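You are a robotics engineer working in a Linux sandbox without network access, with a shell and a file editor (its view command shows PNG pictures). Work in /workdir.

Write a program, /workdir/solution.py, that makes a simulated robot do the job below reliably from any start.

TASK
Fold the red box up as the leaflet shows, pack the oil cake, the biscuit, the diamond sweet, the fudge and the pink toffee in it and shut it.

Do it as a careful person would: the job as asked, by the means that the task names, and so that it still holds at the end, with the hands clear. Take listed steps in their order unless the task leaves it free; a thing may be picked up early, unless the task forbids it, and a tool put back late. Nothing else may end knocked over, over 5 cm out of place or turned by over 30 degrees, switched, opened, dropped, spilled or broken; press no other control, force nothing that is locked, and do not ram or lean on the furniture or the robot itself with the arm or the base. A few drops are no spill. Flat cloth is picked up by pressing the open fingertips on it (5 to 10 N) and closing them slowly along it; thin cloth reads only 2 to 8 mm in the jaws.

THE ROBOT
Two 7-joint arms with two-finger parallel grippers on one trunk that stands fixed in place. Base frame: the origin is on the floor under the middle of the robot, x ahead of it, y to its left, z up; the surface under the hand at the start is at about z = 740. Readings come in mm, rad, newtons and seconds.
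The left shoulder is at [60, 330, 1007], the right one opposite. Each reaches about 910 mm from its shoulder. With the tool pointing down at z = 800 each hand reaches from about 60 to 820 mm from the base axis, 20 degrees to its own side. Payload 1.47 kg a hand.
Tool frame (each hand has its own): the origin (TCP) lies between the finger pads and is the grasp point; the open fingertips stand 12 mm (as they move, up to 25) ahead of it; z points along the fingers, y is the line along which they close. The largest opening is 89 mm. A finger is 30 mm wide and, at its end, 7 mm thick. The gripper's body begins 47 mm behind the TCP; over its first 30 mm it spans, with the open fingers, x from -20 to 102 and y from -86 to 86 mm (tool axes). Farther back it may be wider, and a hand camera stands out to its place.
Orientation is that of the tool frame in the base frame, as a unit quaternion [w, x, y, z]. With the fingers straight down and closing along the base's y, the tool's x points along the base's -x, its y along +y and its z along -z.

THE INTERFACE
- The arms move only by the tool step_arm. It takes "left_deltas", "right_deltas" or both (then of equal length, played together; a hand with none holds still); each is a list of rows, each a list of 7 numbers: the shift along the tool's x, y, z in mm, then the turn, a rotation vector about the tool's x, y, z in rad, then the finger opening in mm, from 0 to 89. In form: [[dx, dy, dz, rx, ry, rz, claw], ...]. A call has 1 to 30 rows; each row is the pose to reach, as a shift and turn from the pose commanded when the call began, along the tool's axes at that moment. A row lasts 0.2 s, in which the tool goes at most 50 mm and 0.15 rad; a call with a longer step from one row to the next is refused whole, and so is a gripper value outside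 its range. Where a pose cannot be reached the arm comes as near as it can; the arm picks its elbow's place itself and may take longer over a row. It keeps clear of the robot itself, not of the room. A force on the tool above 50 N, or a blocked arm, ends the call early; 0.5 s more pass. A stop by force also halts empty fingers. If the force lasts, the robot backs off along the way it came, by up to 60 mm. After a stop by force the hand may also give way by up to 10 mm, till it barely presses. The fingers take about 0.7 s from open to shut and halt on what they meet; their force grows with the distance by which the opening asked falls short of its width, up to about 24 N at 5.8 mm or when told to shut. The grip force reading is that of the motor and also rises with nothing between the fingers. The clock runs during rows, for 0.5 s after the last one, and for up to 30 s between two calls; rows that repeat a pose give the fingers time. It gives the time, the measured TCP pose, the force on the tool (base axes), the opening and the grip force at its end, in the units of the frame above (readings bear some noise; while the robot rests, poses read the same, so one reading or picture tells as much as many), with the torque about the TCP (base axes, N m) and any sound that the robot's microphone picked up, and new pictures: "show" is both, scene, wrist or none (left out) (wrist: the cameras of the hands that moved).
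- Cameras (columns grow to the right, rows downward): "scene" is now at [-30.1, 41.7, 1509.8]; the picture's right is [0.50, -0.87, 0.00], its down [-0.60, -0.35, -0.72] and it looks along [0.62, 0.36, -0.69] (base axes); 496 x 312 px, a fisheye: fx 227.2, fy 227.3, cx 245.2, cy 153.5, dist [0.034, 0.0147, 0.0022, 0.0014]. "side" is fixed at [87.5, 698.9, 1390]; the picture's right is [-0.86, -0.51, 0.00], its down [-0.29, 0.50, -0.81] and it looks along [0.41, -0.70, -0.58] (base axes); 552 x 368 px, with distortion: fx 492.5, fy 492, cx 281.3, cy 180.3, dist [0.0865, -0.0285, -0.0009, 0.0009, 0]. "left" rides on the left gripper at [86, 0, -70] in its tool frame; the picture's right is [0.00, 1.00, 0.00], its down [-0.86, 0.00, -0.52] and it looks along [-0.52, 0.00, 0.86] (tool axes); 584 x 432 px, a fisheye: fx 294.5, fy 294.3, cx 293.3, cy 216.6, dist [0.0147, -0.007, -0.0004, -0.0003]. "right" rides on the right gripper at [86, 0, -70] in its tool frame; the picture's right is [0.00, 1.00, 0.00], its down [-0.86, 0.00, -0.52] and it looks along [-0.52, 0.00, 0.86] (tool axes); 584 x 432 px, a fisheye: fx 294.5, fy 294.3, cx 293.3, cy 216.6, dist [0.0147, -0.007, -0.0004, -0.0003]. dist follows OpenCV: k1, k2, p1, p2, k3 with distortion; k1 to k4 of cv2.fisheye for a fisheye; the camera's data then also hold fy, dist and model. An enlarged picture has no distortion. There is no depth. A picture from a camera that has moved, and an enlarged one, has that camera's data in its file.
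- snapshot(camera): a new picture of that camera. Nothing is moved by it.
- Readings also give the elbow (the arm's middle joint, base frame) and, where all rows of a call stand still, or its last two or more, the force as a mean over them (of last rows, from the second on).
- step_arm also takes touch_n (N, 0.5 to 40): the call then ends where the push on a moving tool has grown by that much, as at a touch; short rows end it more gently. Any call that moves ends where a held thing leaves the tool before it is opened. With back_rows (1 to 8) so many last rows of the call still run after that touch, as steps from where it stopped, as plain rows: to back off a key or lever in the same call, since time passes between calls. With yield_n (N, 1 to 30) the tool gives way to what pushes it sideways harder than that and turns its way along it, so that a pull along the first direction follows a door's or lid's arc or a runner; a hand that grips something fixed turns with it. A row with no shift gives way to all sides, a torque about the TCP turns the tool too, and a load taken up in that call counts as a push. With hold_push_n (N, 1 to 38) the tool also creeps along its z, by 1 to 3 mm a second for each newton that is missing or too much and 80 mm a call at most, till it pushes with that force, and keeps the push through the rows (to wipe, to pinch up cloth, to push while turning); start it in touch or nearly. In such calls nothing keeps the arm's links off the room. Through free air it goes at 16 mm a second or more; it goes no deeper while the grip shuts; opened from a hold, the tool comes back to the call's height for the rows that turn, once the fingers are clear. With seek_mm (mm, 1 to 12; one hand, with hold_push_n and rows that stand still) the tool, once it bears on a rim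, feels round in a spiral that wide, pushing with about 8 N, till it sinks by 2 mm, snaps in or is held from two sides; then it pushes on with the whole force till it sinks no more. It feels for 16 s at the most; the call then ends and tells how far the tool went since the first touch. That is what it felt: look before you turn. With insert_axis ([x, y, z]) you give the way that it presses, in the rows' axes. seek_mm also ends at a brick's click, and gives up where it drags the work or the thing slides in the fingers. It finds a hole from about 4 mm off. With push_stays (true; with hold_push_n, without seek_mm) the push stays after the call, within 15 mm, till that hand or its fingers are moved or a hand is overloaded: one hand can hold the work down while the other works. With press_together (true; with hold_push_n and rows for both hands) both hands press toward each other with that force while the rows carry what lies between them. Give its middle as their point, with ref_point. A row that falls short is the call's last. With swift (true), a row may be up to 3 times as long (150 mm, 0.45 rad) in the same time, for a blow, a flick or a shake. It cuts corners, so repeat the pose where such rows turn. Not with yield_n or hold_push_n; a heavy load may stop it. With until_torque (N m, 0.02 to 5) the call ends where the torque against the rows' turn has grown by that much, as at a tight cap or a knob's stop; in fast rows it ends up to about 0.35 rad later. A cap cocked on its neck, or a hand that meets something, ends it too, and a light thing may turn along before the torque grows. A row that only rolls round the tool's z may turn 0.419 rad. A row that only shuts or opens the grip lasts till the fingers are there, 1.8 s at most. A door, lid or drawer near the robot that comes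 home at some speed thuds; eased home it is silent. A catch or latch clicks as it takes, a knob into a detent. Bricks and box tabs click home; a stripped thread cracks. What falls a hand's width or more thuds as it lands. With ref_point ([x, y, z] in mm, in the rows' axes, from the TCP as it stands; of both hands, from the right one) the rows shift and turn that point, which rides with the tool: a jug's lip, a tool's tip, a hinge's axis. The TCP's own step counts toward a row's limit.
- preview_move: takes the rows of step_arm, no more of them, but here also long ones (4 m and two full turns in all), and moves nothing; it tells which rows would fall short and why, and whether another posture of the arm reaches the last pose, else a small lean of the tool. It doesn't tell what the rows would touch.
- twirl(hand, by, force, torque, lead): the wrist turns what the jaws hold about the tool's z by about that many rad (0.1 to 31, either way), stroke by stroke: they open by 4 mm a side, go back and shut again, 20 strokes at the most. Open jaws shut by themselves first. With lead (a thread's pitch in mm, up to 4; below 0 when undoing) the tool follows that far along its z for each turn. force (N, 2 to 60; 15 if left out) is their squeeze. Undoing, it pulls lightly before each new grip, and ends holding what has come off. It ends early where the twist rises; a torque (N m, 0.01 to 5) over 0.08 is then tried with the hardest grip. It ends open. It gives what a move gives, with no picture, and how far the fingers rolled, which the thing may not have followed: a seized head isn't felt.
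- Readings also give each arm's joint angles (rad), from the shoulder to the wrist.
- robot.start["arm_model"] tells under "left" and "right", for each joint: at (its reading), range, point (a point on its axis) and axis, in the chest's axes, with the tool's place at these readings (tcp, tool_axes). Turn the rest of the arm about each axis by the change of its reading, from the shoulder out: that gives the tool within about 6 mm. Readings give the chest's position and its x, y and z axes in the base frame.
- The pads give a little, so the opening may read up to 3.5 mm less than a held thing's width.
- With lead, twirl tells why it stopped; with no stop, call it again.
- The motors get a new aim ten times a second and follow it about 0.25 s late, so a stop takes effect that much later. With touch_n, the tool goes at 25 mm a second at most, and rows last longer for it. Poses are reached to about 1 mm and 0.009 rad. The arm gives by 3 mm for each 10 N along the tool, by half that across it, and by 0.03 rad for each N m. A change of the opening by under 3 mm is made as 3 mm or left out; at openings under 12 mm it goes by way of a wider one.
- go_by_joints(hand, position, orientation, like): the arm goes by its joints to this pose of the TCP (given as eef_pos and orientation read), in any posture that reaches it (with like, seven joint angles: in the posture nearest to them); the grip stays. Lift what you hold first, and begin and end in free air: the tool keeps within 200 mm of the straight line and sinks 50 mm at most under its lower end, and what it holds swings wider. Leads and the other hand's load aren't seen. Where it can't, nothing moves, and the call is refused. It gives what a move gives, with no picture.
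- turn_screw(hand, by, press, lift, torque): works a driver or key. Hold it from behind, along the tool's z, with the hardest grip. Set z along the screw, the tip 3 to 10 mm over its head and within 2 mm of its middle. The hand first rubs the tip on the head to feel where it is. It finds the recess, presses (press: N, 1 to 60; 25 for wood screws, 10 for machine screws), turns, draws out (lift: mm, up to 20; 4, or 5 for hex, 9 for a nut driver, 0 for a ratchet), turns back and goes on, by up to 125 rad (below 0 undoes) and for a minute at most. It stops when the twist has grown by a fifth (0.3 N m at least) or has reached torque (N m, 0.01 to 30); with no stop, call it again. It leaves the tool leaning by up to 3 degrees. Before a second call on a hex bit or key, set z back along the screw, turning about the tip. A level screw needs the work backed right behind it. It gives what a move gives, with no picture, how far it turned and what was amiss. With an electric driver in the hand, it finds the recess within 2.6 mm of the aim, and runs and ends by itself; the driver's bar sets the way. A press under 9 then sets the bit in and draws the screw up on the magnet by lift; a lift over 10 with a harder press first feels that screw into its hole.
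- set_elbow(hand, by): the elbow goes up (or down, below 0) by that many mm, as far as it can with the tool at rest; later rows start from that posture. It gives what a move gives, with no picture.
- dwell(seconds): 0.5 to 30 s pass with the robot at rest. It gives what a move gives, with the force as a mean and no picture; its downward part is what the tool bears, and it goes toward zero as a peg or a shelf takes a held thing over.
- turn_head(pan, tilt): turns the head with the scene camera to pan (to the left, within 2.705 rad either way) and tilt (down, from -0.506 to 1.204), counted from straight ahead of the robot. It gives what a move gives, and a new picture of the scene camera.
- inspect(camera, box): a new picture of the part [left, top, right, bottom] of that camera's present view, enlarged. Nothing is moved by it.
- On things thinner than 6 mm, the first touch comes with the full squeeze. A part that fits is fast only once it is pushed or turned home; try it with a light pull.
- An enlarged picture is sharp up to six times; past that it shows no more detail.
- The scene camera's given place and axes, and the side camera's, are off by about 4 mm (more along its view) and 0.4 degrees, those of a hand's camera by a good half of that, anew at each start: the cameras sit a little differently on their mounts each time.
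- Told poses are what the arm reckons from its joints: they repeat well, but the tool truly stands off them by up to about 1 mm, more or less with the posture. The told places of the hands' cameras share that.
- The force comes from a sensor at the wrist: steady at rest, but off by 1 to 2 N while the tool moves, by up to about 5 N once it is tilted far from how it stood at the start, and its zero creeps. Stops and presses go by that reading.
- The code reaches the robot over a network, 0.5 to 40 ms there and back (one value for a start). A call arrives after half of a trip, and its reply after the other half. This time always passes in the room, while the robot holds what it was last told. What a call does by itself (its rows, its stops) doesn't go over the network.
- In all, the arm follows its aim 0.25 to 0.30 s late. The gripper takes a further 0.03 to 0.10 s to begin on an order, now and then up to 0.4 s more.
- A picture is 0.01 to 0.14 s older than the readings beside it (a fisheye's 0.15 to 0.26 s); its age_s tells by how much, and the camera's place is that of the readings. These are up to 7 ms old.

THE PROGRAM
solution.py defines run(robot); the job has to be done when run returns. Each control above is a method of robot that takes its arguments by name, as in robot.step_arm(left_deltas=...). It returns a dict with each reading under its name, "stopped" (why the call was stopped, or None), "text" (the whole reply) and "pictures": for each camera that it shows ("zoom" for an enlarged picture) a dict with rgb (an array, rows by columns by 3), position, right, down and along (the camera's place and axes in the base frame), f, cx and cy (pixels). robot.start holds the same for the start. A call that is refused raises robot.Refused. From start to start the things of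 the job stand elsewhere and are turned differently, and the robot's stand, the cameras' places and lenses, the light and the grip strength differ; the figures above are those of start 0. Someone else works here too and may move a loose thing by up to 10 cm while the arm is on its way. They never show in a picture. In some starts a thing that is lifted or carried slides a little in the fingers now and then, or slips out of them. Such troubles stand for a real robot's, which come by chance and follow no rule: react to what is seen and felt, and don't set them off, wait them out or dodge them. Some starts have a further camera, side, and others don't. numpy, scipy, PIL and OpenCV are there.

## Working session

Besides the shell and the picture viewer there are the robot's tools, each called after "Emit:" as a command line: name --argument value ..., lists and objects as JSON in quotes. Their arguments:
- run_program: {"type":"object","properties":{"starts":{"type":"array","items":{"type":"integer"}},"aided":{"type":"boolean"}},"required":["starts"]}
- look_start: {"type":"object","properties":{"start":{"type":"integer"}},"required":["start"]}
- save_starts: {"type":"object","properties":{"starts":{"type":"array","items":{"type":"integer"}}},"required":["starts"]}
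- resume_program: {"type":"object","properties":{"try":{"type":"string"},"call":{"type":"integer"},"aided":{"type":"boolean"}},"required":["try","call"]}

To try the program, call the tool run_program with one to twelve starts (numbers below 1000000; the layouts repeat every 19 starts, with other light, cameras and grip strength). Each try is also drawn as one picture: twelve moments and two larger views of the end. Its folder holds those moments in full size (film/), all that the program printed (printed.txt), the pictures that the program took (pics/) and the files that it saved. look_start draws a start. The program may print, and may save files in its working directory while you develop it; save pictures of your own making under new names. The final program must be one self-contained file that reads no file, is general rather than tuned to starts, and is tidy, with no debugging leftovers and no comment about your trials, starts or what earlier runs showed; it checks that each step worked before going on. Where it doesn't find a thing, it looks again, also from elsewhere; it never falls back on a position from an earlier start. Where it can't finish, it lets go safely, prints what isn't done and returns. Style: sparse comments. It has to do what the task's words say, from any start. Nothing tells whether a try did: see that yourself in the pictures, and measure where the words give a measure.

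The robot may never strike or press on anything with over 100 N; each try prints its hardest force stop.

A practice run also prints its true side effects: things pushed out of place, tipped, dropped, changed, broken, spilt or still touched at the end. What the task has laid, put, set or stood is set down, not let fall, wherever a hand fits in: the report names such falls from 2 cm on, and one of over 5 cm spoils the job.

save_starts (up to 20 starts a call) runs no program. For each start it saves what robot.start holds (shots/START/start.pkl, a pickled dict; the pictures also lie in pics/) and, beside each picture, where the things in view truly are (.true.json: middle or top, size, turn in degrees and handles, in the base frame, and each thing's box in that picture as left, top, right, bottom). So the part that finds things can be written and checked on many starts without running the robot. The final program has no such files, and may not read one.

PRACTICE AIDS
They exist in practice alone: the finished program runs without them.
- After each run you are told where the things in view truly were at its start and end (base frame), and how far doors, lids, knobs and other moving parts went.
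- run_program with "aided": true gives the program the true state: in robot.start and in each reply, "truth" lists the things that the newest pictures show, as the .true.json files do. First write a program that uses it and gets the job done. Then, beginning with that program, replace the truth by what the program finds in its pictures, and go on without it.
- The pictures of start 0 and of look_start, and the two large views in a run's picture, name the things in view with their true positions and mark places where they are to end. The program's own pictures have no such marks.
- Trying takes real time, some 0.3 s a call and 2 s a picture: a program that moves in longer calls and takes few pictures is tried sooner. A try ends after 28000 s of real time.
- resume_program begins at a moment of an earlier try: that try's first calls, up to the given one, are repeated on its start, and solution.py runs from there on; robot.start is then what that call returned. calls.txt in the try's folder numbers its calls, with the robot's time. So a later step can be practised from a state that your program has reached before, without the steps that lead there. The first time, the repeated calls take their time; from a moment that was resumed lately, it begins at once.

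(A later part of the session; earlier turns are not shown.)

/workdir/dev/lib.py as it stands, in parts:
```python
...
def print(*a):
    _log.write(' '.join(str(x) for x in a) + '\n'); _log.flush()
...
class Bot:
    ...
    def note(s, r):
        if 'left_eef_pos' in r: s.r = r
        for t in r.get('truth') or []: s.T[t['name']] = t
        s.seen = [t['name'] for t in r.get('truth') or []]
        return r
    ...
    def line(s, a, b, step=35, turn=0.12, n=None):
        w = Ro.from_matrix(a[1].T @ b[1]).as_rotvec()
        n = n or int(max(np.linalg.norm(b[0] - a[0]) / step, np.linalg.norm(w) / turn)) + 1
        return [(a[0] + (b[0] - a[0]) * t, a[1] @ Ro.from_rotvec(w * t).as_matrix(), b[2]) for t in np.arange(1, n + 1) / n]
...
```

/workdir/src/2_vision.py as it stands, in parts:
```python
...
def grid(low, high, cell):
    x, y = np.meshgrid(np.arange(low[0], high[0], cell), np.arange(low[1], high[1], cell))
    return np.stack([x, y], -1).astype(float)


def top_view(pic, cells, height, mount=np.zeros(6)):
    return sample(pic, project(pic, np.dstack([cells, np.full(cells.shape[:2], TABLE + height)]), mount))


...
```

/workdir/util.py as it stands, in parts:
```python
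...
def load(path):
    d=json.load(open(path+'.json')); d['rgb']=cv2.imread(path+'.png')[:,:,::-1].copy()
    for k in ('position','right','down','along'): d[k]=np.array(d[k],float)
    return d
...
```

```bash
cd /workdir; cat dev/job.py; for n in 10 18 19 20 21 23; do echo "=== e$n"; cat dev/e$n.py; done
```

```text
class Job(Bot):
    def locate(s):
        s.call('snapshot', camera='side')
        t = s.T['red box']; s.c = V(*t['centre'][:2], 740); s.Rb = rz(t['yaw']); s.angles()
    def W(s, path): return [(s.c + s.Rb @ p, s.Rb @ R, g) for p, R, g in path]
    def dense(s, paths):
        out = {h: [] for h in paths}; n = max(len(p) for p in paths.values()); last = dict(s.cmd)
        for i in range(n):
            nxt = {h: p[min(i, len(p) - 1)] for h, p in paths.items()}
            m = max(len(s.line(last[h], nxt[h], 45, .14)) for h in paths)
            for h in paths: out[h] += s.line(last[h], nxt[h], n=m); last[h] = nxt[h]
        return out
    def do(s, tag='', **paths):
        P = s.dense({h: s.W(p) for h, p in paths.items()})
        r = s.play(P)
        if tag: s.say(f"{tag} ({max(len(p) for p in P.values())})"); s.angles()
        return r
    def local(s, h, u=0):
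        p, R = s.pose(h); return (s.Rb.T @ (p + R @ V(0, u, reach(s.g[h])) - s.c)).round(1)
    def jumpto(s, h, pose):
        p, R, g = s.W([pose])[0]; jump(s, h, p, R)
def up(pose, dz): return (pose[0] + V(0, 0, dz),) + pose[1:]
def pressing(H, n, d=14, tail=2):
    return [up(H, -d * .4), up(H, -d * .8)] + [up(H, -d)] * (n - 2 - tail) + [up(H, -d * .5), up(H, -1)][-tail:] * (tail > 0)
def park(b, left=None, right=None):
    """Both hands high and apart; left and right are the azimuths of their cameras in the box frame."""
    P = {}
    for h, az, y in (('left', left, -150), ('right', right, 150)):
        p, R = b.cmd[h]; p = b.Rb.T @ (p - b.c); R = b.Rb.T @ R
        now = np.degrees(np.arctan2(R[1, 0], R[0, 0])); now = (now - 30) % 360 + 30 if h == 'left' else now
        az = now if az is None else az
        P[h] = [(V(p[0], p[1] + np.sign(y) * 20, max(p[2], 110)), R, b.g[h]), (V(0, y, 140), rz(now - 90) @ T0, b.g[h])]
        P[h] += [(V(0, y, 140), rz(a - 90) @ T0, b.g[h]) for a in np.linspace(now, az, 4)[1:]]
    b.do(**P)
def Fb(b, h): return (b.Rb.T @ b.F(h)).round(1)
def touch(b, h, pose, n=1.5):
    b.go(h, *b.W([pose])[0], step=3, touch_n=n)
def hold(b, h, H, steps=(9, 17, 24, 28)):
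    touch(b, h, up(H, -8), 2); b.sunk = b.pose(h)[1][:, 2] * steps[-1] * .8
    for n in steps:
        d = b.F(h) * V(1, 1, 0); p, R = b.pose(h); b.sync(h); b.sunk += d
        b.play({h: [(p + d * t, R, H[2]) for t in (.5, 1, 1, 1, 1)]}, hold_push_n=n, push_stays=True)
    print('   hold', h, Fb(b, h), b.sunk)
def unhold(b, h, H, dz=20):
    p, R = b.pose(h); b.cmd[h] = (p + b.sunk, R)
    b.play(b.dense({h: [(x, R, H[2]) for x in (p + b.sunk * .5, p, p + V(0, 0, 8), p + V(0, 0, dz), p + V(0, 0, dz))]})); b.say('unhold', [h]); b.sync(h)
def lift(b, w, T, hx, width, N, top, n=12):
    g = 40; out = b.Rb @ T([(V(1, 0, 0), np.eye(3), 0)])[0][0]
    pad = lambda x, z: T([finger(x, z, 6, g, g / 2)])[0]
    e = hx + width
    touch(b, w, pad(e + 8, -5)); z = b.local(w, 0)[2] - 2.1 - 1.5; print('   z0', z + 1.5)
    bite = 4.5
    b.do(**{w: [pad(e + x, z) for x in (6, 3, -.5, -bite, -bite, -bite)]})
    for _ in range(3):
        miss = N - b.F(w) @ out
        if abs(miss) < 1: break
        bite += np.clip(miss / 1.4, -3, 5); b.do(**{w: [pad(e - bite, z)] * 3})
    print('   bite', round(bite, 1), Fb(b, w))
    def tip():
        p, R = b.pose(w); q = p + R @ V(0, 0, reach(g)) - b.c
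        return q @ out + g / 2 + .8, q[2] - 2
    shift = tip()[0] + 1 - e; b.c += out * shift; bite += shift; print('   shift', round(shift, 1))
    r = width - bite
    arc = lambda A: [pad(hx + r * np.cos(t), z + 1.5 * min(1, t * 10) + (r + 3) * np.sin(t)) for t in np.radians(np.r_[A, A[-1]])]
    b.do('lift', **{w: arc(np.linspace(0, top - 20, 9)[1:])})
    x, zz = tip(); now = np.degrees(np.arctan2(zz, x - hx)); print('   now', now, np.hypot(x - hx, zz))
    b.do('lift', **{w: arc(np.linspace(top - 20, 2 * top - 20 - now, 7)[1:])})
    t = np.radians(top)
    b.do(**{w: [pad(hx + (width + d) * np.cos(t) + a, (width + d) * np.sin(t) + c) for d, a, c in ((-1, 0, 0), (2, 6, -2), (2, 25, -5))]}); b.angles()
def side(b, sx, peak=152):
    w, h = ('left', 'right') if sx > 0 else ('right', 'left')
    H = holder(sx, -20 * sx, 0, 0, 0); T = lambda P: turned(P, 90 - 90 * sx, sx < 0)
    S = T([finger(139.5, 4, 6, 40, 20)])[0]; C = T(crease_path(81.5, 38, peak, -15))
    b.do(**{h: [up(H, 60), up(H, 4)], w: [up(S, 90), S]}); hold(b, h, H)
    lift(b, w, T, 81.5, 50, 12.5, 52)
    if b.T['red box ' + ('right' if sx > 0 else 'left') + ' side']['now'] < 10: raise SystemExit
    b.do('crease', **{w: C[:12]}); b.do('crease', **{w: C[12:] + C[-1:] * 52}); print(b.local(w))
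    b.do('off', **{w: T([finger(*polar(81.5, 40, a, 12), 30, 0, y=-15) for a in (125, 105, 85)] + [finger(115, 50, 20, 0), finger(125, 90, 10, 0)])})
    unhold(b, h, H)
def ear(b, sx, e, gap=26):
    w, h = ('right', 'left') if e > 0 else ('left', 'right'); H = holder(-e, -20 * sx, -30 * e, 0, 60)
    P = ear_path(sx, e, gap)
    b.do(**{w: [up(P[0], 25), P[0]], h: [up(H, 70 if b.cmd[h][0][2] > 810 else 10), up(H, 4)]}); hold(b, h, H, (10,))
    b.do('ear', **{w: P[1:-5] + P[-6:-5] * 6})
    b.do('off', **{w: P[-5:] + [up(P[-1], 20)]}); unhold(b, h, H)
def scoop(b, w, T, hx, width, N, s, h0=24):
    g = 40; out = b.Rb @ T([(V(1, 0, 0), np.eye(3), 0)])[0][0]
    def pad(x, z, tilt=6, roll=0, yaw=0):
        R = rz(-yaw * s) @ rx(roll * s) @ ry(tilt) @ T0
        return T([(V(x, 15 * s, z) - R @ V(15 * s, g / 2, reach(g)), R, g)])[0]
    e = hx + width
    touch(b, w, pad(e + 8, -5)); z = b.local(w, 0)[2] - 2.1 - 1.5; print('   z0', z + 1.5)
    bite = 4.5
    b.do(**{w: [pad(e + x, z) for x in (6, 3, -.5, -bite, -bite, -bite)]})
    for _ in range(3):
        miss = N - b.F(w) @ out
        if abs(miss) < 1: break
        bite += np.clip(miss / 1.4, -3, 5); b.do(**{w: [pad(e - bite, z)] * 3})
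    print('   bite', round(bite, 1), Fb(b, w))
    x = e - bite - h0 ** 2 / 2 / width * 1.3
    b.do('up', **{w: [pad(e - bite + (x - e + bite) * t * t, z + (h0 + 2) * t, 6 + 4 * t, 0, -4 * t) for t in (.15, .4, .7, 1)]})
    b.do('roll', **{w: [pad(x, h0, 10 + 15 * t, 25 * t, -4) for t in (.25, .5, .75, 1)]})
    b.do('yaw', **{w: [pad(x + 6 * t * t, h0, 25, 25, -4 + 26 * t) for t in (.25, .5, .75, 1)]})
    r = width - 6
    for A in (np.linspace(18, 35, 4), np.linspace(40, 62, 5)):
        b.do('arc', **{w: [pad(hx + r * np.cos(t) + 2, r * np.sin(t) - 2, 25, 25, 22) for t in np.radians(np.r_[A, A[-1], A[-1]])]})
    b.do('off', **{w: [pad(hx + 80, 90, 25, 20, 15), pad(hx + 115, 80, 25, 10, 5), pad(hx + 130, 60, 25, 0, 0)]})
def front(b):
    H = holder(1, 0, 35, 0, 50); T = lambda P: turned(P, -90, True)
    S = T([finger(194, 4, 6, 40, 20)])[0]
    b.do(right=[up(H, 70), up(H, 4)], left=[up(S, 90), S]); hold(b, 'right', H)
    scoop(b, 'left', T, 81.5, 104.5, 10, -1); print('calls', b.n)
    roll(b); unhold(b, 'right', H, 70)
def roll(b):
    T = lambda P: turned(P, -90, True); C = T(roll_path())
    b.do('roll', left=C[:17]); b.do('pinch', left=C[17:])
    b.do('off', left=T([finger(78, 5.5, 0, 12)] * 2 + [finger(70, 8, 0, 40)] * 2 + [finger(70, 90, 0, 40)]))
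def tilted(pose, a):
    Q, t = frame('base', {'base': a}); return Q @ pose[0] + t, Q @ pose[1], pose[2]
def back(pose, d, g): return pose[0] - pose[1][:, 2] * d, pose[1], g
def wall(z, g): return turned([finger(78, z, 0, g)], -90, True)[0]
def wing(sx, a, g, **A):
    tau = np.interp(a, [0, 30, 90], [10, 15, 45]); n = 'RW' if sx > 0 else 'LW'
    return fork(n, {n: a, **A}, sx * np.interp(tau, [10, 45], [103, 100]), 243, 90 - sx * tau, -1, g)
def fold_wing(b, sx, bw=50, peak=142):
    b.do('fold', right=[wing(sx, a, 4, BW=bw) for a in np.r_[0, 0, 0, np.linspace(0, 90, 12)]])
    b.do('fold', right=[wing(sx, a, 0, BW=bw) for a in np.r_[90, 90, np.linspace(90, peak, 9), [peak] * 40]])
    b.do('ease', right=[wing(sx, a, 4, BW=bw) for a in np.linspace(peak, 85, 7)] + [wing(sx, 85, 40, BW=bw)] * 2 + [back(wing(sx, 85, 40, BW=bw), 90, 40)])
def tuck(a, g, bw): return fork('TF', dict(BW=bw, TF=a), 0, 303, 90, -1, g)
def pusher(y, off, **A):
    phi = sum(A.values()); beta = np.interp(phi, [38, 60, 90, 130, 180], [28, 38, 52, 70, 75])
    Q, t = frame('L', A); R = rx(beta - 90) @ D
    return Q @ V(0, y, -off - 7 * abs(np.cos(np.radians(phi - beta)))) + t - R[:, 2] * reach(0), R, 0
def ramp(dz=0, dy=0):
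    R = rx(25) @ T0 @ FLIP
    return V(0, -72.5 + dy, 57 + dz) - R @ V(-15, 0, reach(0)), R, 0
=== e10
def run(robot):
    b = Job(robot); b.locate()
    side(b, 1); park(b, left=270); b.locate()
    side(b, -1); park(b); b.locate(); print('calls', b.n)
    for sx in (-1, 1): ear(b, sx, 1)
    park(b, left=90); b.locate()
    for sx in (-1, 1): ear(b, sx, -1)
    park(b, left=180); b.locate(); print('calls', b.n)
    front(b); park(b); b.locate()
=== e18
def run(robot):
    b = Job(robot); b.locate(); T = lambda P: turned(P, -90, True)
    b.do(left=T([finger(78, 70, 0, 0), finger(78, 60, 0, 0)]))
    touch(b, 'left', T([finger(78, 45, 0, 0)])[0], 3); print(b.local('left')); b.say(); b.angles()
    for z in (50, 46, 42, 38):
        b.do(f'press {z}', left=T([finger(78, z, 0, 0)] * 3)); print(b.local('left'))
    print(b.r['text'])
    b.do('off', left=T([finger(78, 60, 0, 0), finger(78, 80, 0, 0)])); b.locate()
    b.call('snapshot', camera='left')
=== e19
def run(robot):
    b = Job(robot); b.locate(); b.sunk = V(-7, 1.5, -20); b.g['left'] = 0
    b.do('grip', left=[wall(80, 40), wall(75, 40), wall(12, 40), wall(12, 0), wall(12, 0)])
    unhold(b, 'right', holder(1, 0, 35, 0, 50), 90)
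    S = wing(1, 0, 60, base=30)
    b.do('away', right=[(V(60, 250, 260), wing(1, 0, 60, BW=80)[1], 60), up(back(S, 100, 60), 60)])
    b.do('tilt', left=[tilted(wall(12, 0), a) for a in np.linspace(0, 30, 8)]); b.locate()
    b.do('take', right=[back(S, 100, 60), S, wing(1, 0, 0, base=30), wing(1, 0, 0, base=30)])
    A = np.linspace(30, 0, 7)
    b.do('level', left=[tilted(wall(12, 0), a) for a in A], right=[wing(1, 0, 0, base=a, BW=(30 - a) * 5 / 3) for a in A])
    b.do('raise', right=[wing(1, 0, 0, BW=a) for a in np.r_[np.linspace(50, 90, 7), [90] * 10]]); b.locate()
    b.do('return', right=[wing(1, 0, 0, BW=a) for a in np.linspace(90, 50, 7)])
    fold_wing(b, 1); b.locate(); print('calls', b.n)
    S = wing(-1, 0, 70, BW=50)
    b.do('take', right=[up(back(S, 100, 70), 30), back(S, 100, 70), S]); fold_wing(b, -1); b.locate(); print('calls', b.n)
    S = tuck(0, 70, 50)
    b.do('take', right=[up(back(S, 60, 70), 30), back(S, 60, 70), S, tuck(0, 0, 50), tuck(0, 0, 50)])
    P = [tuck(a, 0, np.interp(a, [0, 60, 140], [50, 40, 8])) for a in np.linspace(0, 140, 15)]
    b.do('tuck', right=P[:10]); b.do('tuck', right=P[10:] + P[-1:] * 40); b.locate()
    b.do('ease', right=[tuck(a, 0, w) for a, w in zip(np.linspace(140, 85, 7), np.linspace(8, 35, 7))] + [tuck(85, 50, 35)] * 2 + [back(tuck(85, 50, 35), 70, 50)]); b.locate()
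=== e20
def run(robot):
    b = Job(robot); b.locate(); b.g['left'] = 0; b.c = V(528, -130, 740); b.Rb = rz(170)
    b.c = V(529, -120, 740)
    S = wing(-1, 0, 89, BW=37)
    b.do('take', right=[up(back(S, 100, 89), 30), back(S, 80, 89), S, wing(-1, 0, 4, BW=37), wing(-1, 0, 4, BW=37)]); fold_wing(b, -1, 45); b.locate(); print('calls', b.n)
    S = tuck(0, 89, 35)
    b.do('take', right=[up(back(S, 60, 89), 30), back(S, 60, 89), S, tuck(0, 0, 35), tuck(0, 0, 35)])
    P = [tuck(a, 0, np.interp(a, [0, 60, 145], [35, 32, 6])) for a in np.linspace(0, 145, 15)]
    b.do('tuck', right=P[:10]); b.do('tuck', right=P[10:] + P[-1:] * 40); b.locate()
    b.do('ease', right=[tuck(a, 0, w) for a, w in zip(np.linspace(140, 85, 7), np.linspace(8, 15, 7))] + [tuck(85, 50, 15)] * 2 + [back(tuck(85, 50, 15), 70, 50)]); b.locate(); print('calls', b.n)
    S = pusher(262, 30, base=25, BW=13)
    b.do('away', right=[up(back(S, 70, 0), 40)])
    b.do('tilt', left=[tilted(wall(12, 0), a) for a in np.linspace(0, 25, 7)], right=[back(S, 70, 0)]); b.locate()
    b.do('under', right=[S, pusher(262, 0, base=25, BW=13)])
    A = np.linspace(25, 0, 6)
    b.do('level', left=[tilted(wall(12, 0), a) for a in A], right=[pusher(262, 0, base=a, BW=45 - a * 32 / 25) for a in A])
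    b.do('raise', right=[pusher(262, 0, BW=w, L=l) for w, l in zip(np.linspace(45, 90, 10), np.linspace(0, 35, 10))] + [pusher(262, 0, BW=90, L=35)] * 15); b.locate()
    b.do('off', right=[pusher(262, o, BW=w, L=l) for w, l, o in zip(np.linspace(90, 40, 7), np.linspace(35, 5, 7), np.linspace(0, 15, 7))]); b.locate(); b.call('snapshot', camera='scene'); b.angles()
=== e21
def run(robot):
    b = Job(robot); b.locate(); b.g['left'] = b.g['right'] = 0; c0 = b.c.copy()
    def see(): b.call('snapshot', camera='side'); b.angles()
    b.do(left=[ramp(8, 7)])
    touch(b, 'left', ramp(-8, 7), 2); print(b.local('left')); dz = b.local('left')[2] - 50.7 - 4; 
    b.do('ramp', left=[ramp(dz, 7)] * 2)
    P = lambda w, l, o=0: pusher(262, o, BW=w, L=l)
    b.do('push', right=[P(w, l) for w, l in zip(np.linspace(45, 90, 10), np.linspace(10, 35, 10))] + [P(90, l) for l in (42, 50, 57, 62, 66, 70)])
    def down(l):
        r = b.play({'right': b.line(b.cmd['right'], b.W([P(90, l)])[0], 5)}, touch_n=10); b.say(f'down {l}'); b.angles(); print(b.local('right'))
    down(80); see()
    b.do('ramp out', left=[ramp(dz + 6, 5), ramp(dz + 4, -6), ramp(dz - 3, -6)])
    down(86); down(93); see(); down(96)
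    b.do('off', right=[P(90, 90, 10), P(90, 90, 40)]); see()
    b.do('off', left=[ramp(20, -20), ramp(100, -80)], right=[P(90, 90, 160)]); see(); b.call('dwell', seconds=10); see()
    b.call('snapshot', camera='scene'); b.angles(); b.call('snapshot', camera='right'); b.angles()
=== e23
SW = {'oil cake': (45.5, 0, (42, -19)), 'biscuit': (49, 0, (-25, 38)), 'diamond sweet': (31.8, 56.8, (-8, -29)), 'fudge': (30, 90, (34, 36)), 'pink toffee': (34, 0, (-49, -26))}
def run(robot):
    b = Job(robot); b.call('snapshot', camera='scene'); data = []; last = {}
    def shot(cam, tag):
        r = b.call('snapshot', camera=cam); data.append((tag, r['pictures'][cam], dict(b.T), {h: b.pose(h) for h in ('left', 'right')}))
        pickle.dump(data, open('data.pkl', 'wb'))
        for n in list(SW) + ['red box', 'leaf-lined board']:
            if n in b.seen:
                c = V(*b.T[n]['centre'])
                if n in last and np.linalg.norm(c - last[n]) > 4: print('  moved', tag, n, last[n], c, b.T[n]['yaw'], b.T[n]['tilt'])
                last[n] = c
    shot('scene', 'start'); t = b.T['red box']; c = V(*t['centre'][:2], 740) + rz(t['yaw']) @ V(0, 60, 0); c[0] = min(c[0], 500)
    for az in (180, 90, 0, -90):
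        R = rz(az - 180) @ D; p = c + V(0, 0, 270) + R[:, 0] * 40
        b.go('right', p, R, 89); shot('right', f'view{az}')
    b.go('right', V(380, -420, 1000)); 
    r = b.call('turn_head', pan=-.2, tilt=.95); shot('scene', 'head')
    m = np.mean([b.T[n]['centre'] for n in SW], 0)
    b.go('left', V(m[0] - 20, m[1], 930), D, 89); shot('left', 'board')
    for n, (w, a, spot) in SW.items():
        t = b.T[n]; az = (t['yaw'] + a - 90 - 20) % 180 + 20; R = rz(az) @ D
        p = V(*t['centre'][:2], 750.5 + reach(w)); g = w + 16
        b.go('left', b.cmd['left'][0] * V(1, 1, 0) + V(0, 0, 850), rz(100) @ D, g)
        b.go('left', p + V(0, 0, 70), R, g); shot('left', 'over ' + n)
        p = V(*b.T[n]['centre'][:2], p[2]); b.go('left', p + V(0, 0, 70)); b.go('left', p, R, g)
        g = w - 1.7
        for k in range(6):
            b.go('left', g=g, hold=2); f = b.r['left_grasp_force']
            if f > 2.5: break
            b.go('left', g=g + 4, hold=1); g -= (5 - f) / 3.7
        print(n, k, round(g, 1), f, b.r['left_gripper_width'])
        t = b.T['red box']; q = V(*t['centre'][:2], p[2] - 5) + rz(t['yaw']) @ V(*spot, 0); q[1] = max(q[1], -120)
        b.go('left', p + V(0, 0, 60)); b.go('left', q + V(0, 0, 65)); print('   ', b.r['left_grasp_force'], b.r['left_gripper_width'], b.r.get('heard', '')); shot('left', 'carry ' + n)
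        b.go('left', q + V(0, 0, 6)); b.go('left', q - V(0, 0, 2), step=3, touch_n=1.5); z = b.pose('left')[0][2] - q[2]
        b.go('left', g=g + 7, hold=1); b.go('left', q + V(0, 0, 70)); last.pop(n); shot('left', 'put ' + n); print('    z', round(z, 1), V(*b.T[n]['centre']) - q, b.T[n]['tilt'])
```

```bash
cd /workdir; cat geo.py dev/off.py util.py mk.sh last.sh sheet.py; cat /tmp/t.py; ls runs | tail -20; ls shots/0 shots/0/pics; cat shots/0/pics/*scene.true.json | head -c 3500
```

```text
import numpy as np, cv2
from scipy.spatial import cKDTree
from scipy.spatial.transform import Rotation as Ro
def rx(a): return Ro.from_euler('x', a, degrees=True).as_matrix()
def ry(a): return Ro.from_euler('y', a, degrees=True).as_matrix()
def rz(a): return Ro.from_euler('z', a, degrees=True).as_matrix()
def V(*a): return np.array(a, float)
def reach(g): return float(np.interp(g, [0, 15, 30, 50, 70, 89], [24.7, 25.1, 25.0, 22.8, 18.8, 12.2]))
def boxpts(x0,x1,y0,y1,z0,z1,s=2.5):
    ax=[np.linspace(a,b,max(2,int(abs(b-a)/s)+1)) for a,b in ((x0,x1),(y0,y1),(z0,z1))]
    G=np.stack(np.meshgrid(*ax,indexing='ij'),-1); m=np.ones(G.shape[:3],bool); m[1:-1,1:-1,1:-1]=False
    return G[m]
def rod(a,b,r,hx,s=2.5):
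    out=[]
    for t in np.linspace(0,1,int(np.linalg.norm(np.subtract(b,a))/s)+2):
        c=np.add(a,t*np.subtract(b,a))
        for an in np.arange(8)*np.pi/4:
            for x in np.linspace(-hx,hx,5): out.append((x,c[0]+r*np.cos(an),c[1]+r*np.sin(an)))
    return np.array(out)
_c={}
def gripper(g):
    g=round(g)
    if g in _c: return _c[g]
    r=reach(g); h=g/2; P={}
    ky=np.interp(g,[0,50,89],[46,68,80]); kz=np.interp(g,[0,50,89],[-42,-50,-65])
    f=np.vstack([boxpts(-15,15,h,h+7,r-8,r,1.5),boxpts(-15,15,h,h+13,r-37,r-8,1.5)])
    k=np.vstack([rod((h+10,r-43),(h+10,r-40),6,13),rod((h+10,r-43),(ky,kz),6,7),rod((ky,kz),(35,-80),6,7),rod((h+10,r-43),(20,-52),5,13)])
    P['f+']=f; P['f-']=f*V(1,-1,1); P['k+']=k; P['k-']=k*V(1,-1,1)
    P['body']=np.vstack([boxpts(-24,24,-51,51,-80,-46,4),boxpts(-32,32,-51,51,-120,-80,4),boxpts(-38,38,-45,45,-250,-120,5),boxpts(-56,-33,-17,17,-118,-80,4)])
    P['cam']=np.vstack([boxpts(72,108,-18,18,-98,-62,4),boxpts(36,80,-6,6,-125,-90,4)])
    _c[g]=P; return P
def place(p,R,g): return {k:v@R.T+p for k,v in gripper(g).items()}
def dist(A,B,lim=25):
    out={}
    for kb,vb in B.items():
        t=cKDTree(vb)
        for ka,va in A.items():
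            d=t.query(va,distance_upper_bound=lim)[0].min()
            if d<lim: out[ka+'/'+kb]=round(float(d),1)
    return out
POLY={'base':[(-81.5,-81.5),(81.5,-81.5),(81.5,81.5),(-81.5,81.5)],
 'RS':[(81.5,-78.5),(131.5,-78.5),(131.5,78.5),(81.5,78.5)],
 'RBE':[(85.5,78),(130,78),(130,115),(121,136),(85.5,136)],
 'BW':[(-81.5,81.5),(81.5,81.5),(81.5,131.5),(-81.5,131.5)],
 'L':[(-77,131.5),(77,131.5),(77,285),(-77,285)],
 'RW':[(77,137),(100,150),(118,183),(118,261),(77,277)],
 'TF':[(-71,285),(71,285),(60,326),(-60,326)],
 'FW':[(-81.5,-81.5),(81.5,-81.5),(81.5,-131.2),(-81.5,-131.2)],
 'WT':[(-79,-131.2),(79,-131.2),(79,-138),(-79,-138)],
 'IW':[(-79,-138),(79,-138),(76,-186),(-76,-186)]}
POLY['RFE']=[(x,-y) for x,y in POLY['RBE']]
for a,b in (('LS','RS'),('LBE','RBE'),('LFE','RFE'),('LW','RW')): POLY[a]=[(-x,y) for x,y in POLY[b]]
HINGE={'RS':('base',(81.5,0),(0,-1)),'LS':('base',(-81.5,0),(0,1)),'RBE':('RS',(0,78),(1,0)),'LBE':('LS',(0,78),(1,0)),'RFE':('RS',(0,-78),(-1,0)),'LFE':('LS',(0,-78),(-1,0)),
 'BW':('base',(0,81.5),(1,0)),'L':('BW',(0,131.5),(1,0)),'TF':('L',(0,285),(1,0)),'RW':('L',(77,0),(0,-1)),'LW':('L',(-77,0),(0,1)),
 'FW':('base',(0,-81.5),(-1,0)),'WT':('FW',(0,-131.2),(-1,0)),'IW':('WT',(0,-138),(-1,0))}
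def frame(n,A):
    if n=='base': return np.eye(3),np.zeros(3)
    par,pt,ax=HINGE[n]; R0,t0=frame(par,A); pt=V(*pt,1.5); R=Ro.from_rotvec(V(*ax,0)*np.radians(A.get(n,0))).as_matrix()
    return R0@R,R0@(pt-R@pt)+t0
_p={}
def panels(A):
    out={}
    for n,poly in POLY.items():
        if n not in _p:
            q=np.array(poly,np.float32); lo,hi=q.min(0),q.max(0)
            G=np.stack(np.meshgrid(np.linspace(lo[0],hi[0],int((hi[0]-lo[0])/2)+1),np.linspace(lo[1],hi[1],int((hi[1]-lo[1])/2)+1)),-1).reshape(-1,2)
            G=G[[cv2.pointPolygonTest(q,(float(a),float(b)),False)>=0 for a,b in G]]
            _p[n]=np.vstack([np.c_[G,0*G[:,0]],np.c_[G,0*G[:,0]+3]])
        R,t=frame(n,A); out[n]=_p[n]@R.T+t
    return out
def low(G): return min((v[:,2].min().round(1),k) for k,v in G.items())
def draw(scenes,views=('xz',),s=1.5,lim=((-200,200),(-220,200),(-10,260)),cols=3,path='v/b.png'):
    ims=[]
    for sc in scenes:
        for vw in views:
            i,j=['xyz'.index(c) for c in vw]; W=int((lim[i][1]-lim[i][0])*s); H=int((lim[j][1]-lim[j][0])*s); im=np.full((H,W,3),255,np.uint8)
            if j==2: im[int(lim[2][1]*s):]=200
            for G,col in zip(sc,((40,40,220),(200,100,0),(0,150,0))):
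                for v in G.values():
                    u=((v[:,i]-lim[i][0])*s).astype(int); w=((lim[j][1]-v[:,j])*s).astype(int); m=(u>=0)&(u<W)&(w>=0)&(w<H); im[w[m],u[m]]=col
            im[0]=0; im[:,0]=0; ims.append(im)
    H=max(i.shape[0] for i in ims); W=max(i.shape[1] for i in ims); ims=[np.pad(i,((0,H-i.shape[0]),(0,W-i.shape[1]),(0,0))) for i in ims]
    while len(ims)%cols: ims.append(ims[0]*0)
    cv2.imwrite(path,np.vstack([np.hstack(ims[k:k+cols]) for k in range(0,len(ims),cols)]))
import sys, pickle, builtins, os
sys.path.insert(0,'/workdir'); os.chdir('/workdir')
import geo
src=open('dev/lib.py').read().replace("_log = open('log.txt', 'w')","_log = sys.stdout")+open('dev/moves.py').read()
exec(src)
st=pickle.load(open('shots/14/start.pkl','rb'))
K={h:Kin(st,h) for h in ('left','right')}
TRAY=dict(RS=90,LS=90,RBE=83,LBE=83,RFE=90,LFE=90,FW=90,WT=90,IW=90)
def check(h,poses,As,c=(528,-130),yaw=170,skip=(),lim=12,other=None):
    q=None
    for (p,R,g),A in zip(poses,As):
        P=V(*c,740)+rz(yaw)@p; RR=rz(yaw)@R
        q,e=K[h].posture(P,RR) if q is None else K[h].ik(P,RR,q)
        G=geo.place(p,R,g); B=geo.panels({**TRAY,**A})
        d={k:v for k,v in geo.dist(G,B,lim).items() if not (k[0]=='f' and k.split('/')[1] in skip)}
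        if other: d.update({'o:'+k:v for k,v in geo.dist(G,geo.place(*other),25).items()})
        w=P-247*RR[:,2]-K[h].c-K[h].pt[0]
        print({k:int(v) for k,v in A.items()},np.degrees(q).round().astype(int),'ERR' if e>.01 else '',int(np.linalg.norm(w)),'low',int(geo.low(G)[0]),d)
import numpy as np, cv2, json
def load(path):
    d=json.load(open(path+'.json')); d['rgb']=cv2.imread(path+'.png')[:,:,::-1].copy()
    for k in ('position','right','down','along'): d[k]=np.array(d[k],float)
    return d
def project(c,P):
    P=np.asarray(P,float); Q=(P-c['position'])@np.array([c['right'],c['down'],c['along']]).T
    x,y,z=Q[...,0],Q[...,1],Q[...,2]
    if c.get('model')=='fisheye':
        r=np.hypot(x,y)+1e-9; t=np.arctan2(r,z); k=c['dist']
        td=t*(1+k[0]*t**2+k[1]*t**4+k[2]*t**6+k[3]*t**8); u=x/r*td; v=y/r*td
    else:
        u=x/z; v=y/z
        if 'dist' in c:
            k1,k2,p1,p2,k3=c['dist']; r2=u*u+v*v; g=1+k1*r2+k2*r2**2+k3*r2**3
            u,v=u*g+2*p1*u*v+p2*(r2+2*u*u), v*g+p1*(r2+2*v*v)+2*p2*u*v
    return np.stack([c['f']*u+c['cx'],c.get('fy',c['f'])*v+c['cy']],-1)
def ortho(c,ctr,yaw,xr,yr,s=3,z=742):
    xs=np.arange(xr[0],xr[1],1/s); ys=np.arange(yr[1],yr[0],-1/s)
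    X,Y=np.meshgrid(xs,ys); a=np.radians(yaw)
    P=np.stack([ctr[0]+X*np.cos(a)-Y*np.sin(a),ctr[1]+X*np.sin(a)+Y*np.cos(a),X*0+z],-1)
    uv=project(c,P).astype(np.float32)
    return cv2.remap(c['rgb'],uv[...,0],uv[...,1],cv2.INTER_CUBIC)
#!/bin/bash
cat dev/lib.py "$@" > solution.py; python3 -m py_compile solution.py
#!/bin/bash
R=$(ls -dt runs/* | head -1); date; echo $R; cat $R/printed.txt $(find $R -name log.txt) | cut -c1-300 | sed -E 's/ [A-Z]+=-?0\b//g; s/, 74[12].0\]/]/; s/\.0\b//g; s/ (FW|IW|LFE|RFE|LS|RS|WT)=(8[789]|9[012])//g; s/ +/ /g'
import sys, glob, cv2, numpy as np, os
# sheet.py RUN cols size pattern...
run=sys.argv[1]
if run=='last': run=sorted(glob.glob('runs/*'),key=os.path.getmtime)[-1]
elif not os.path.isdir(run): run=glob.glob(f'runs/{run}*')[0]
cols=int(sys.argv[2]); W=int(sys.argv[3])
fs=[]
for p in sys.argv[4:]: fs+=glob.glob(f'{run}/pics/{p}.png')+glob.glob(f'{run}/{p}.png')
fs=sorted(set(f for f in fs if '/000_' not in f and 'film.png' not in f))
ims=[cv2.imread(f) for f in fs]
H=int(max(W*i.shape[0]/i.shape[1] for i in ims))
out=[]
for f,i in zip(fs,ims):
    i=cv2.resize(i,(W,int(W*i.shape[0]/i.shape[1])),interpolation=cv2.INTER_AREA); o=np.zeros((H,W,3),np.uint8); o[:i.shape[0]]=i
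    cv2.putText(o,os.path.basename(f)[:-4],(3,16),0,0.55,(0,255,0),2); out.append(o)
while len(out)%cols: out.append(out[0]*0)
cv2.imwrite('v/a.png',np.vstack([np.hstack(out[i:i+cols]) for i in range(0,len(out),cols)])); print(run,len(fs))
import pickle,time,os; os.chdir('/workdir')
exec(open('src/1_model.py').read()+open('src/2_vision.py').read())
np.set_printoptions(suppress=True,precision=1,linewidth=200)
res={}
for s in range(100,106):
    d=pickle.load(open(f'runs/042_start{s}/data.pkl','rb')); t=d[0][2]['red box']
    t0=time.time(); p,sc=match_blank(d[0][1]); t1=time.time()
    pics=[x[1] for x in d[1:5]]
    p2,_,m,h=fit_card(pics,p,{},np.zeros(6),calibrate=True,spans=(20,10,4,3))
    print(s,t['centre'][:2],t['yaw']%360,p,round(sc,2),p2,m[:3],m[3:]*10,np.mean(sum(h.values(),[])).round(2),round(t1-t0,1),round(time.time()-t1,1))
    print('    ',*[fit_card([c],p2,{},m)[0]-p2 for c in pics],'| raw',*[fit_card([c],p2,{},m*0)[0]-p2 for c in pics[:2]])
    for c in pics:
        for n,(P,at,out) in silhouette(c,p2,{},m).items():
            e=find_edges(c,at,out,5); sc=np.linalg.norm(placed(P,p2)-c['position'],axis=1)/c['f']
            for q,v in zip(P,e*sc):
                if np.isfinite(v): res.setdefault((n if isinstance(n,str) else (n[0],)+n[2:],round(abs(q[0])),round(q[1])),[]).append(v)
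last=None
for k in sorted(res,key=str):
    if len(res[k])<12: continue
    if k[0]!=last: print('\n',k[0],end=': '); last=k[0]
    print(f'{k[1]},{k[2]}:{np.median(res[k]):.1f}',end=' ')
028_start14
029_start14
030_start14
031_start14
032_start14
033_start14
034_start14
035_start14
036_start14
037_start14
038_start14
039_start14
040_start14
041_start14
042_start100
042_start101
042_start102
042_start103
042_start104
042_start105
shots/0:
pics
start.pkl

shots/0/pics:
000_left.json
000_left.png
000_left.true.json
000_right.json
000_right.png
000_right.true.json
000_scene.json
000_scene.png
000_scene.true.json
000_side.json
000_side.png
000_side.true.json
{"time_s": 0.0, "things": [{"name": "red box", "centre": [463.0, -102.0, 741.0], "size": [163.0, 163.0, 3.0], "yaw": 172.0, "tilt": 0, "foot_top_z": [740.0, 743.0], "box": [312, 206, 369, 265]}, {"name": "oil cake", "centre": [423.0, 190.0, 762.0], "size": [47.0, 47.0, 29.0], "yaw": -88.0, "tilt": 0, "foot_top_z": [748.0, 777.0], "box": [263, 204, 277, 216]}, {"name": "red box inside", "top": [462.0, -103.0, 743.0], "size": [136.0, 126.0], "yaw": 172.0}, {"name": "biscuit", "centre": [462.0, 263.0, 756.0], "size": [49.0, 49.0, 16.0], "yaw": -88.0, "tilt": 0, "foot_top_z": [748.0, 764.0], "box": [251, 189, 263, 201]}, {"name": "diamond sweet", "centre": [505.0, 193.0, 756.0], "size": [58.0, 38.0, 17.0], "yaw": -80.0, "tilt": 0, "foot_top_z": [748.0, 765.0], "box": [271, 190, 285, 200]}, {"name": "fudge", "centre": [544.0, 266.0, 758.0], "size": [44.0, 30.0, 20.0], "yaw": -4.0, "tilt": 0, "foot_top_z": [748.0, 768.0], "box": [261, 175, 272, 186]}, {"name": "pink toffee", "centre": [587.0, 196.0, 757.0], "size": [34.0, 34.0, 18.0], "yaw": -95.0, "tilt": 0, "foot_top_z": [748.0, 766.0], "box": [280, 175, 290, 185]}, {"name":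 "cotton wick", "centre": [495.0, 402.0, 757.0], "size": [18.0, 18.0, 34.0], "yaw": 90.0, "tilt": 0, "foot_top_z": [740.0, 774.0]}, {"name": "oil cup", "centre": [496.0, 474.0, 751.0], "size": [44.0, 44.0, 22.0], "yaw": 90.0, "tilt": 0, "foot_top_z": [740.0, 762.0], "box": [213, 166, 224, 174]}, {"name": "cotton wick", "centre": [445.0, 402.0, 757.0], "size": [18.0, 18.0, 34.0], "yaw": 90.0, "tilt": 0, "foot_top_z": [740.0, 774.0]}, {"name": "cotton wick", "centre": [545.0, 402.0, 757.0], "size": [18.0, 18.0, 34.0], "yaw": 90.0, "tilt": 0, "foot_top_z": [740.0, 774.0]}, {"name": "cotton wick", "centre": [395.0, 402.0, 757.0], "size": [18.0, 18.0, 34.0], "yaw": 90.0, "tilt": 0, "foot_top_z": [740.0, 774.0]}, {"name": "oil cup", "centre": [392.0, 474.0, 751.0], "size": [44.0, 44.0, 22.0], "yaw": 90.0, "tilt": 0, "foot_top_z": [740.0, 762.0], "box": [199, 181, 210, 191]}, {"name": "oil cup", "centre": [444.0, 550.0, 751.0], "size": [44.0, 44.0, 22.0], "yaw": 90.0, "tilt": 0, "foot_top_z": [740.0, 762.0], "box": [193, 167, 204, 175]}, {"name": "cotton wick", "centre": [345.0, 402.0, 757.0], "size": [18.0, 18.0, 34.0], "yaw": 90.0, "tilt": 0, "foot_top_z": [740.0, 774.0]}, {"name": "oil cup", "centre": [548.0, 550.0, 751.0], "size": [44.0, 44.0, 22.0], "yaw": 90.0, "tilt": 0, "foot_top_z": [740.0, 762.0], "box": [207, 154, 217, 161]}]}
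```

View /workdir/start0/pics/000_scene.png

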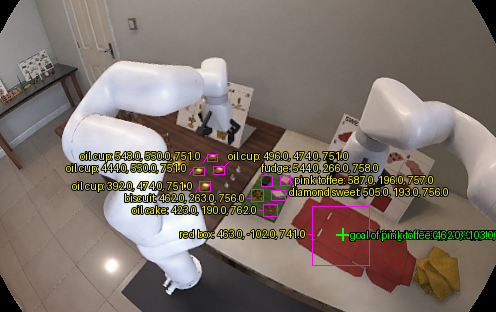

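View /workdir/start0/pics/000_side.png

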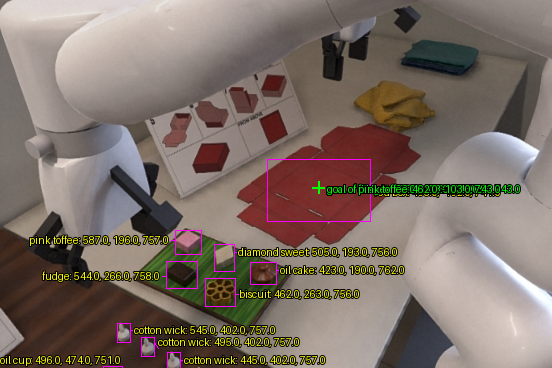

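```bash
cd /workdir; cat > /tmp/tv.py <<'E'
import pickle,os; os.chdir('/workdir')
exec(open('src/1_model.py').read()+open('src/2_vision.py').read())
ims=[]
for s in range(19):
    st=pickle.load(open(f'shots/{s}/start.pkl','rb')); c=st['pictures']['scene']
    cells=grid((100,-750),(1000,500),3)
    im=top_view(c,cells,0)
    im=np.ascontiguousarray(np.transpose(im,(1,0,2))[::-1,::-1]).astype(np.uint8)
    for x in range(200,1000,200): cv2.line(im,(0,int((1000-x)/3)),(8,int((1000-x)/3)),(0,255,255),1)
    cv2.line(im,(int(500/3),290),(int(500/3),300),(0,255,255),1)
    cv2.putText(im,str(s),(3,16),0,.6,(0,255,0),2); ims.append(im[:,:,::-1])
    print(s,list(st['pictures']),st['left_eef_pos'],st['right_eef_pos'],st.get('head pan, tilt'))
ims.append(ims[0]*0)
cv2.imwrite('v/a.png',np.vstack([np.hstack(ims[i:i+4]) for i in range(0,20,4)]))
E
python3 /tmp/tv.py
```

```text
0 ['scene', 'right', 'left', 'side'] [473.0, 432.1, 988.3] [390.9, -24.9, 1076.8] [0.525, 0.766]
1 ['scene', 'right', 'left', 'side'] [438.6, 282.0, 1045.4] [521.8, -86.7, 1024.4] [0.504, 1.201]
2 ['scene', 'right', 'left', 'side'] [434.9, 159.0, 1065.0] [436.4, -155.5, 1022.1] [0.241, 1.04]
3 ['scene', 'right', 'left', 'side'] [428.5, 174.7, 1004.7] [429.6, -171.7, 1020.9] [0.229, 0.791]
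4 ['scene', 'right', 'left', 'side'] [424.0, 185.0, 1054.5] [424.2, -185.2, 1045.6] [-0.38, 1.059]
5 ['scene', 'right', 'left', 'side'] [382.5, 259.9, 1074.5] [458.4, -63.2, 1005.1] [-0.237, 0.991]
6 ['scene', 'right', 'left', 'side'] [423.5, 186.7, 1074.1] [446.4, -121.7, 1000.3] [-0.59, 1.201]
7 ['scene', 'right', 'left', 'side'] [432.8, 163.5, 1058.9] [551.9, -266.1, 1000.7] [-0.023, 0.998]
8 ['scene', 'right', 'left', 'side'] [441.2, 140.1, 1029.3] [437.3, -249.7, 1009.2] [-0.593, 0.916]
9 ['scene', 'right', 'left', 'side'] [424.4, 184.9, 1012.6] [440.4, -142.7, 1053.4] [0.286, 0.986]
10 ['scene', 'right', 'left', 'side'] [440.4, 302.1, 1050.1] [384.8, -73.4, 1067.8] [0.195, 0.967]
11 ['scene', 'right', 'left', 'side'] [462.6, 366.9, 987.7] [388.5, -50.5, 1053.4] [0.489, 1.108]
12 ['scene', 'right', 'left', 'side'] [417.7, 197.7, 1049.8] [418.2, -198.1, 1036.2] [0.031, 0.974]
13 ['scene', 'right', 'left', 'side'] [395.8, 239.0, 1049.3] [453.4, -92.2, 980.6] [0.36, 1.005]
14 ['scene', 'right', 'left', 'side'] [418.8, 197.1, 1057.5] [492.8, -98.6, 994.8] [-0.218, 0.817]
15 ['scene', 'right', 'left', 'side'] [428.6, 174.9, 1064.6] [419.2, -197.7, 1039.8] [-0.363, 1.005]
16 ['scene', 'right', 'left', 'side'] [424.0, 184.7, 1004.0] [423.5, -186.8, 1015.8] [-0.504, 0.538]
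17 ['scene', 'right', 'left', 'side'] [424.3, 184.6, 1002.8] [442.4, -135.2, 992.4] [-0.459, 0.899]
18 ['scene', 'right', 'left', 'side'] [485.9, 202.8, 982.7] [560.0, -222.6, 989.2] [-0.555, 0.674]
```

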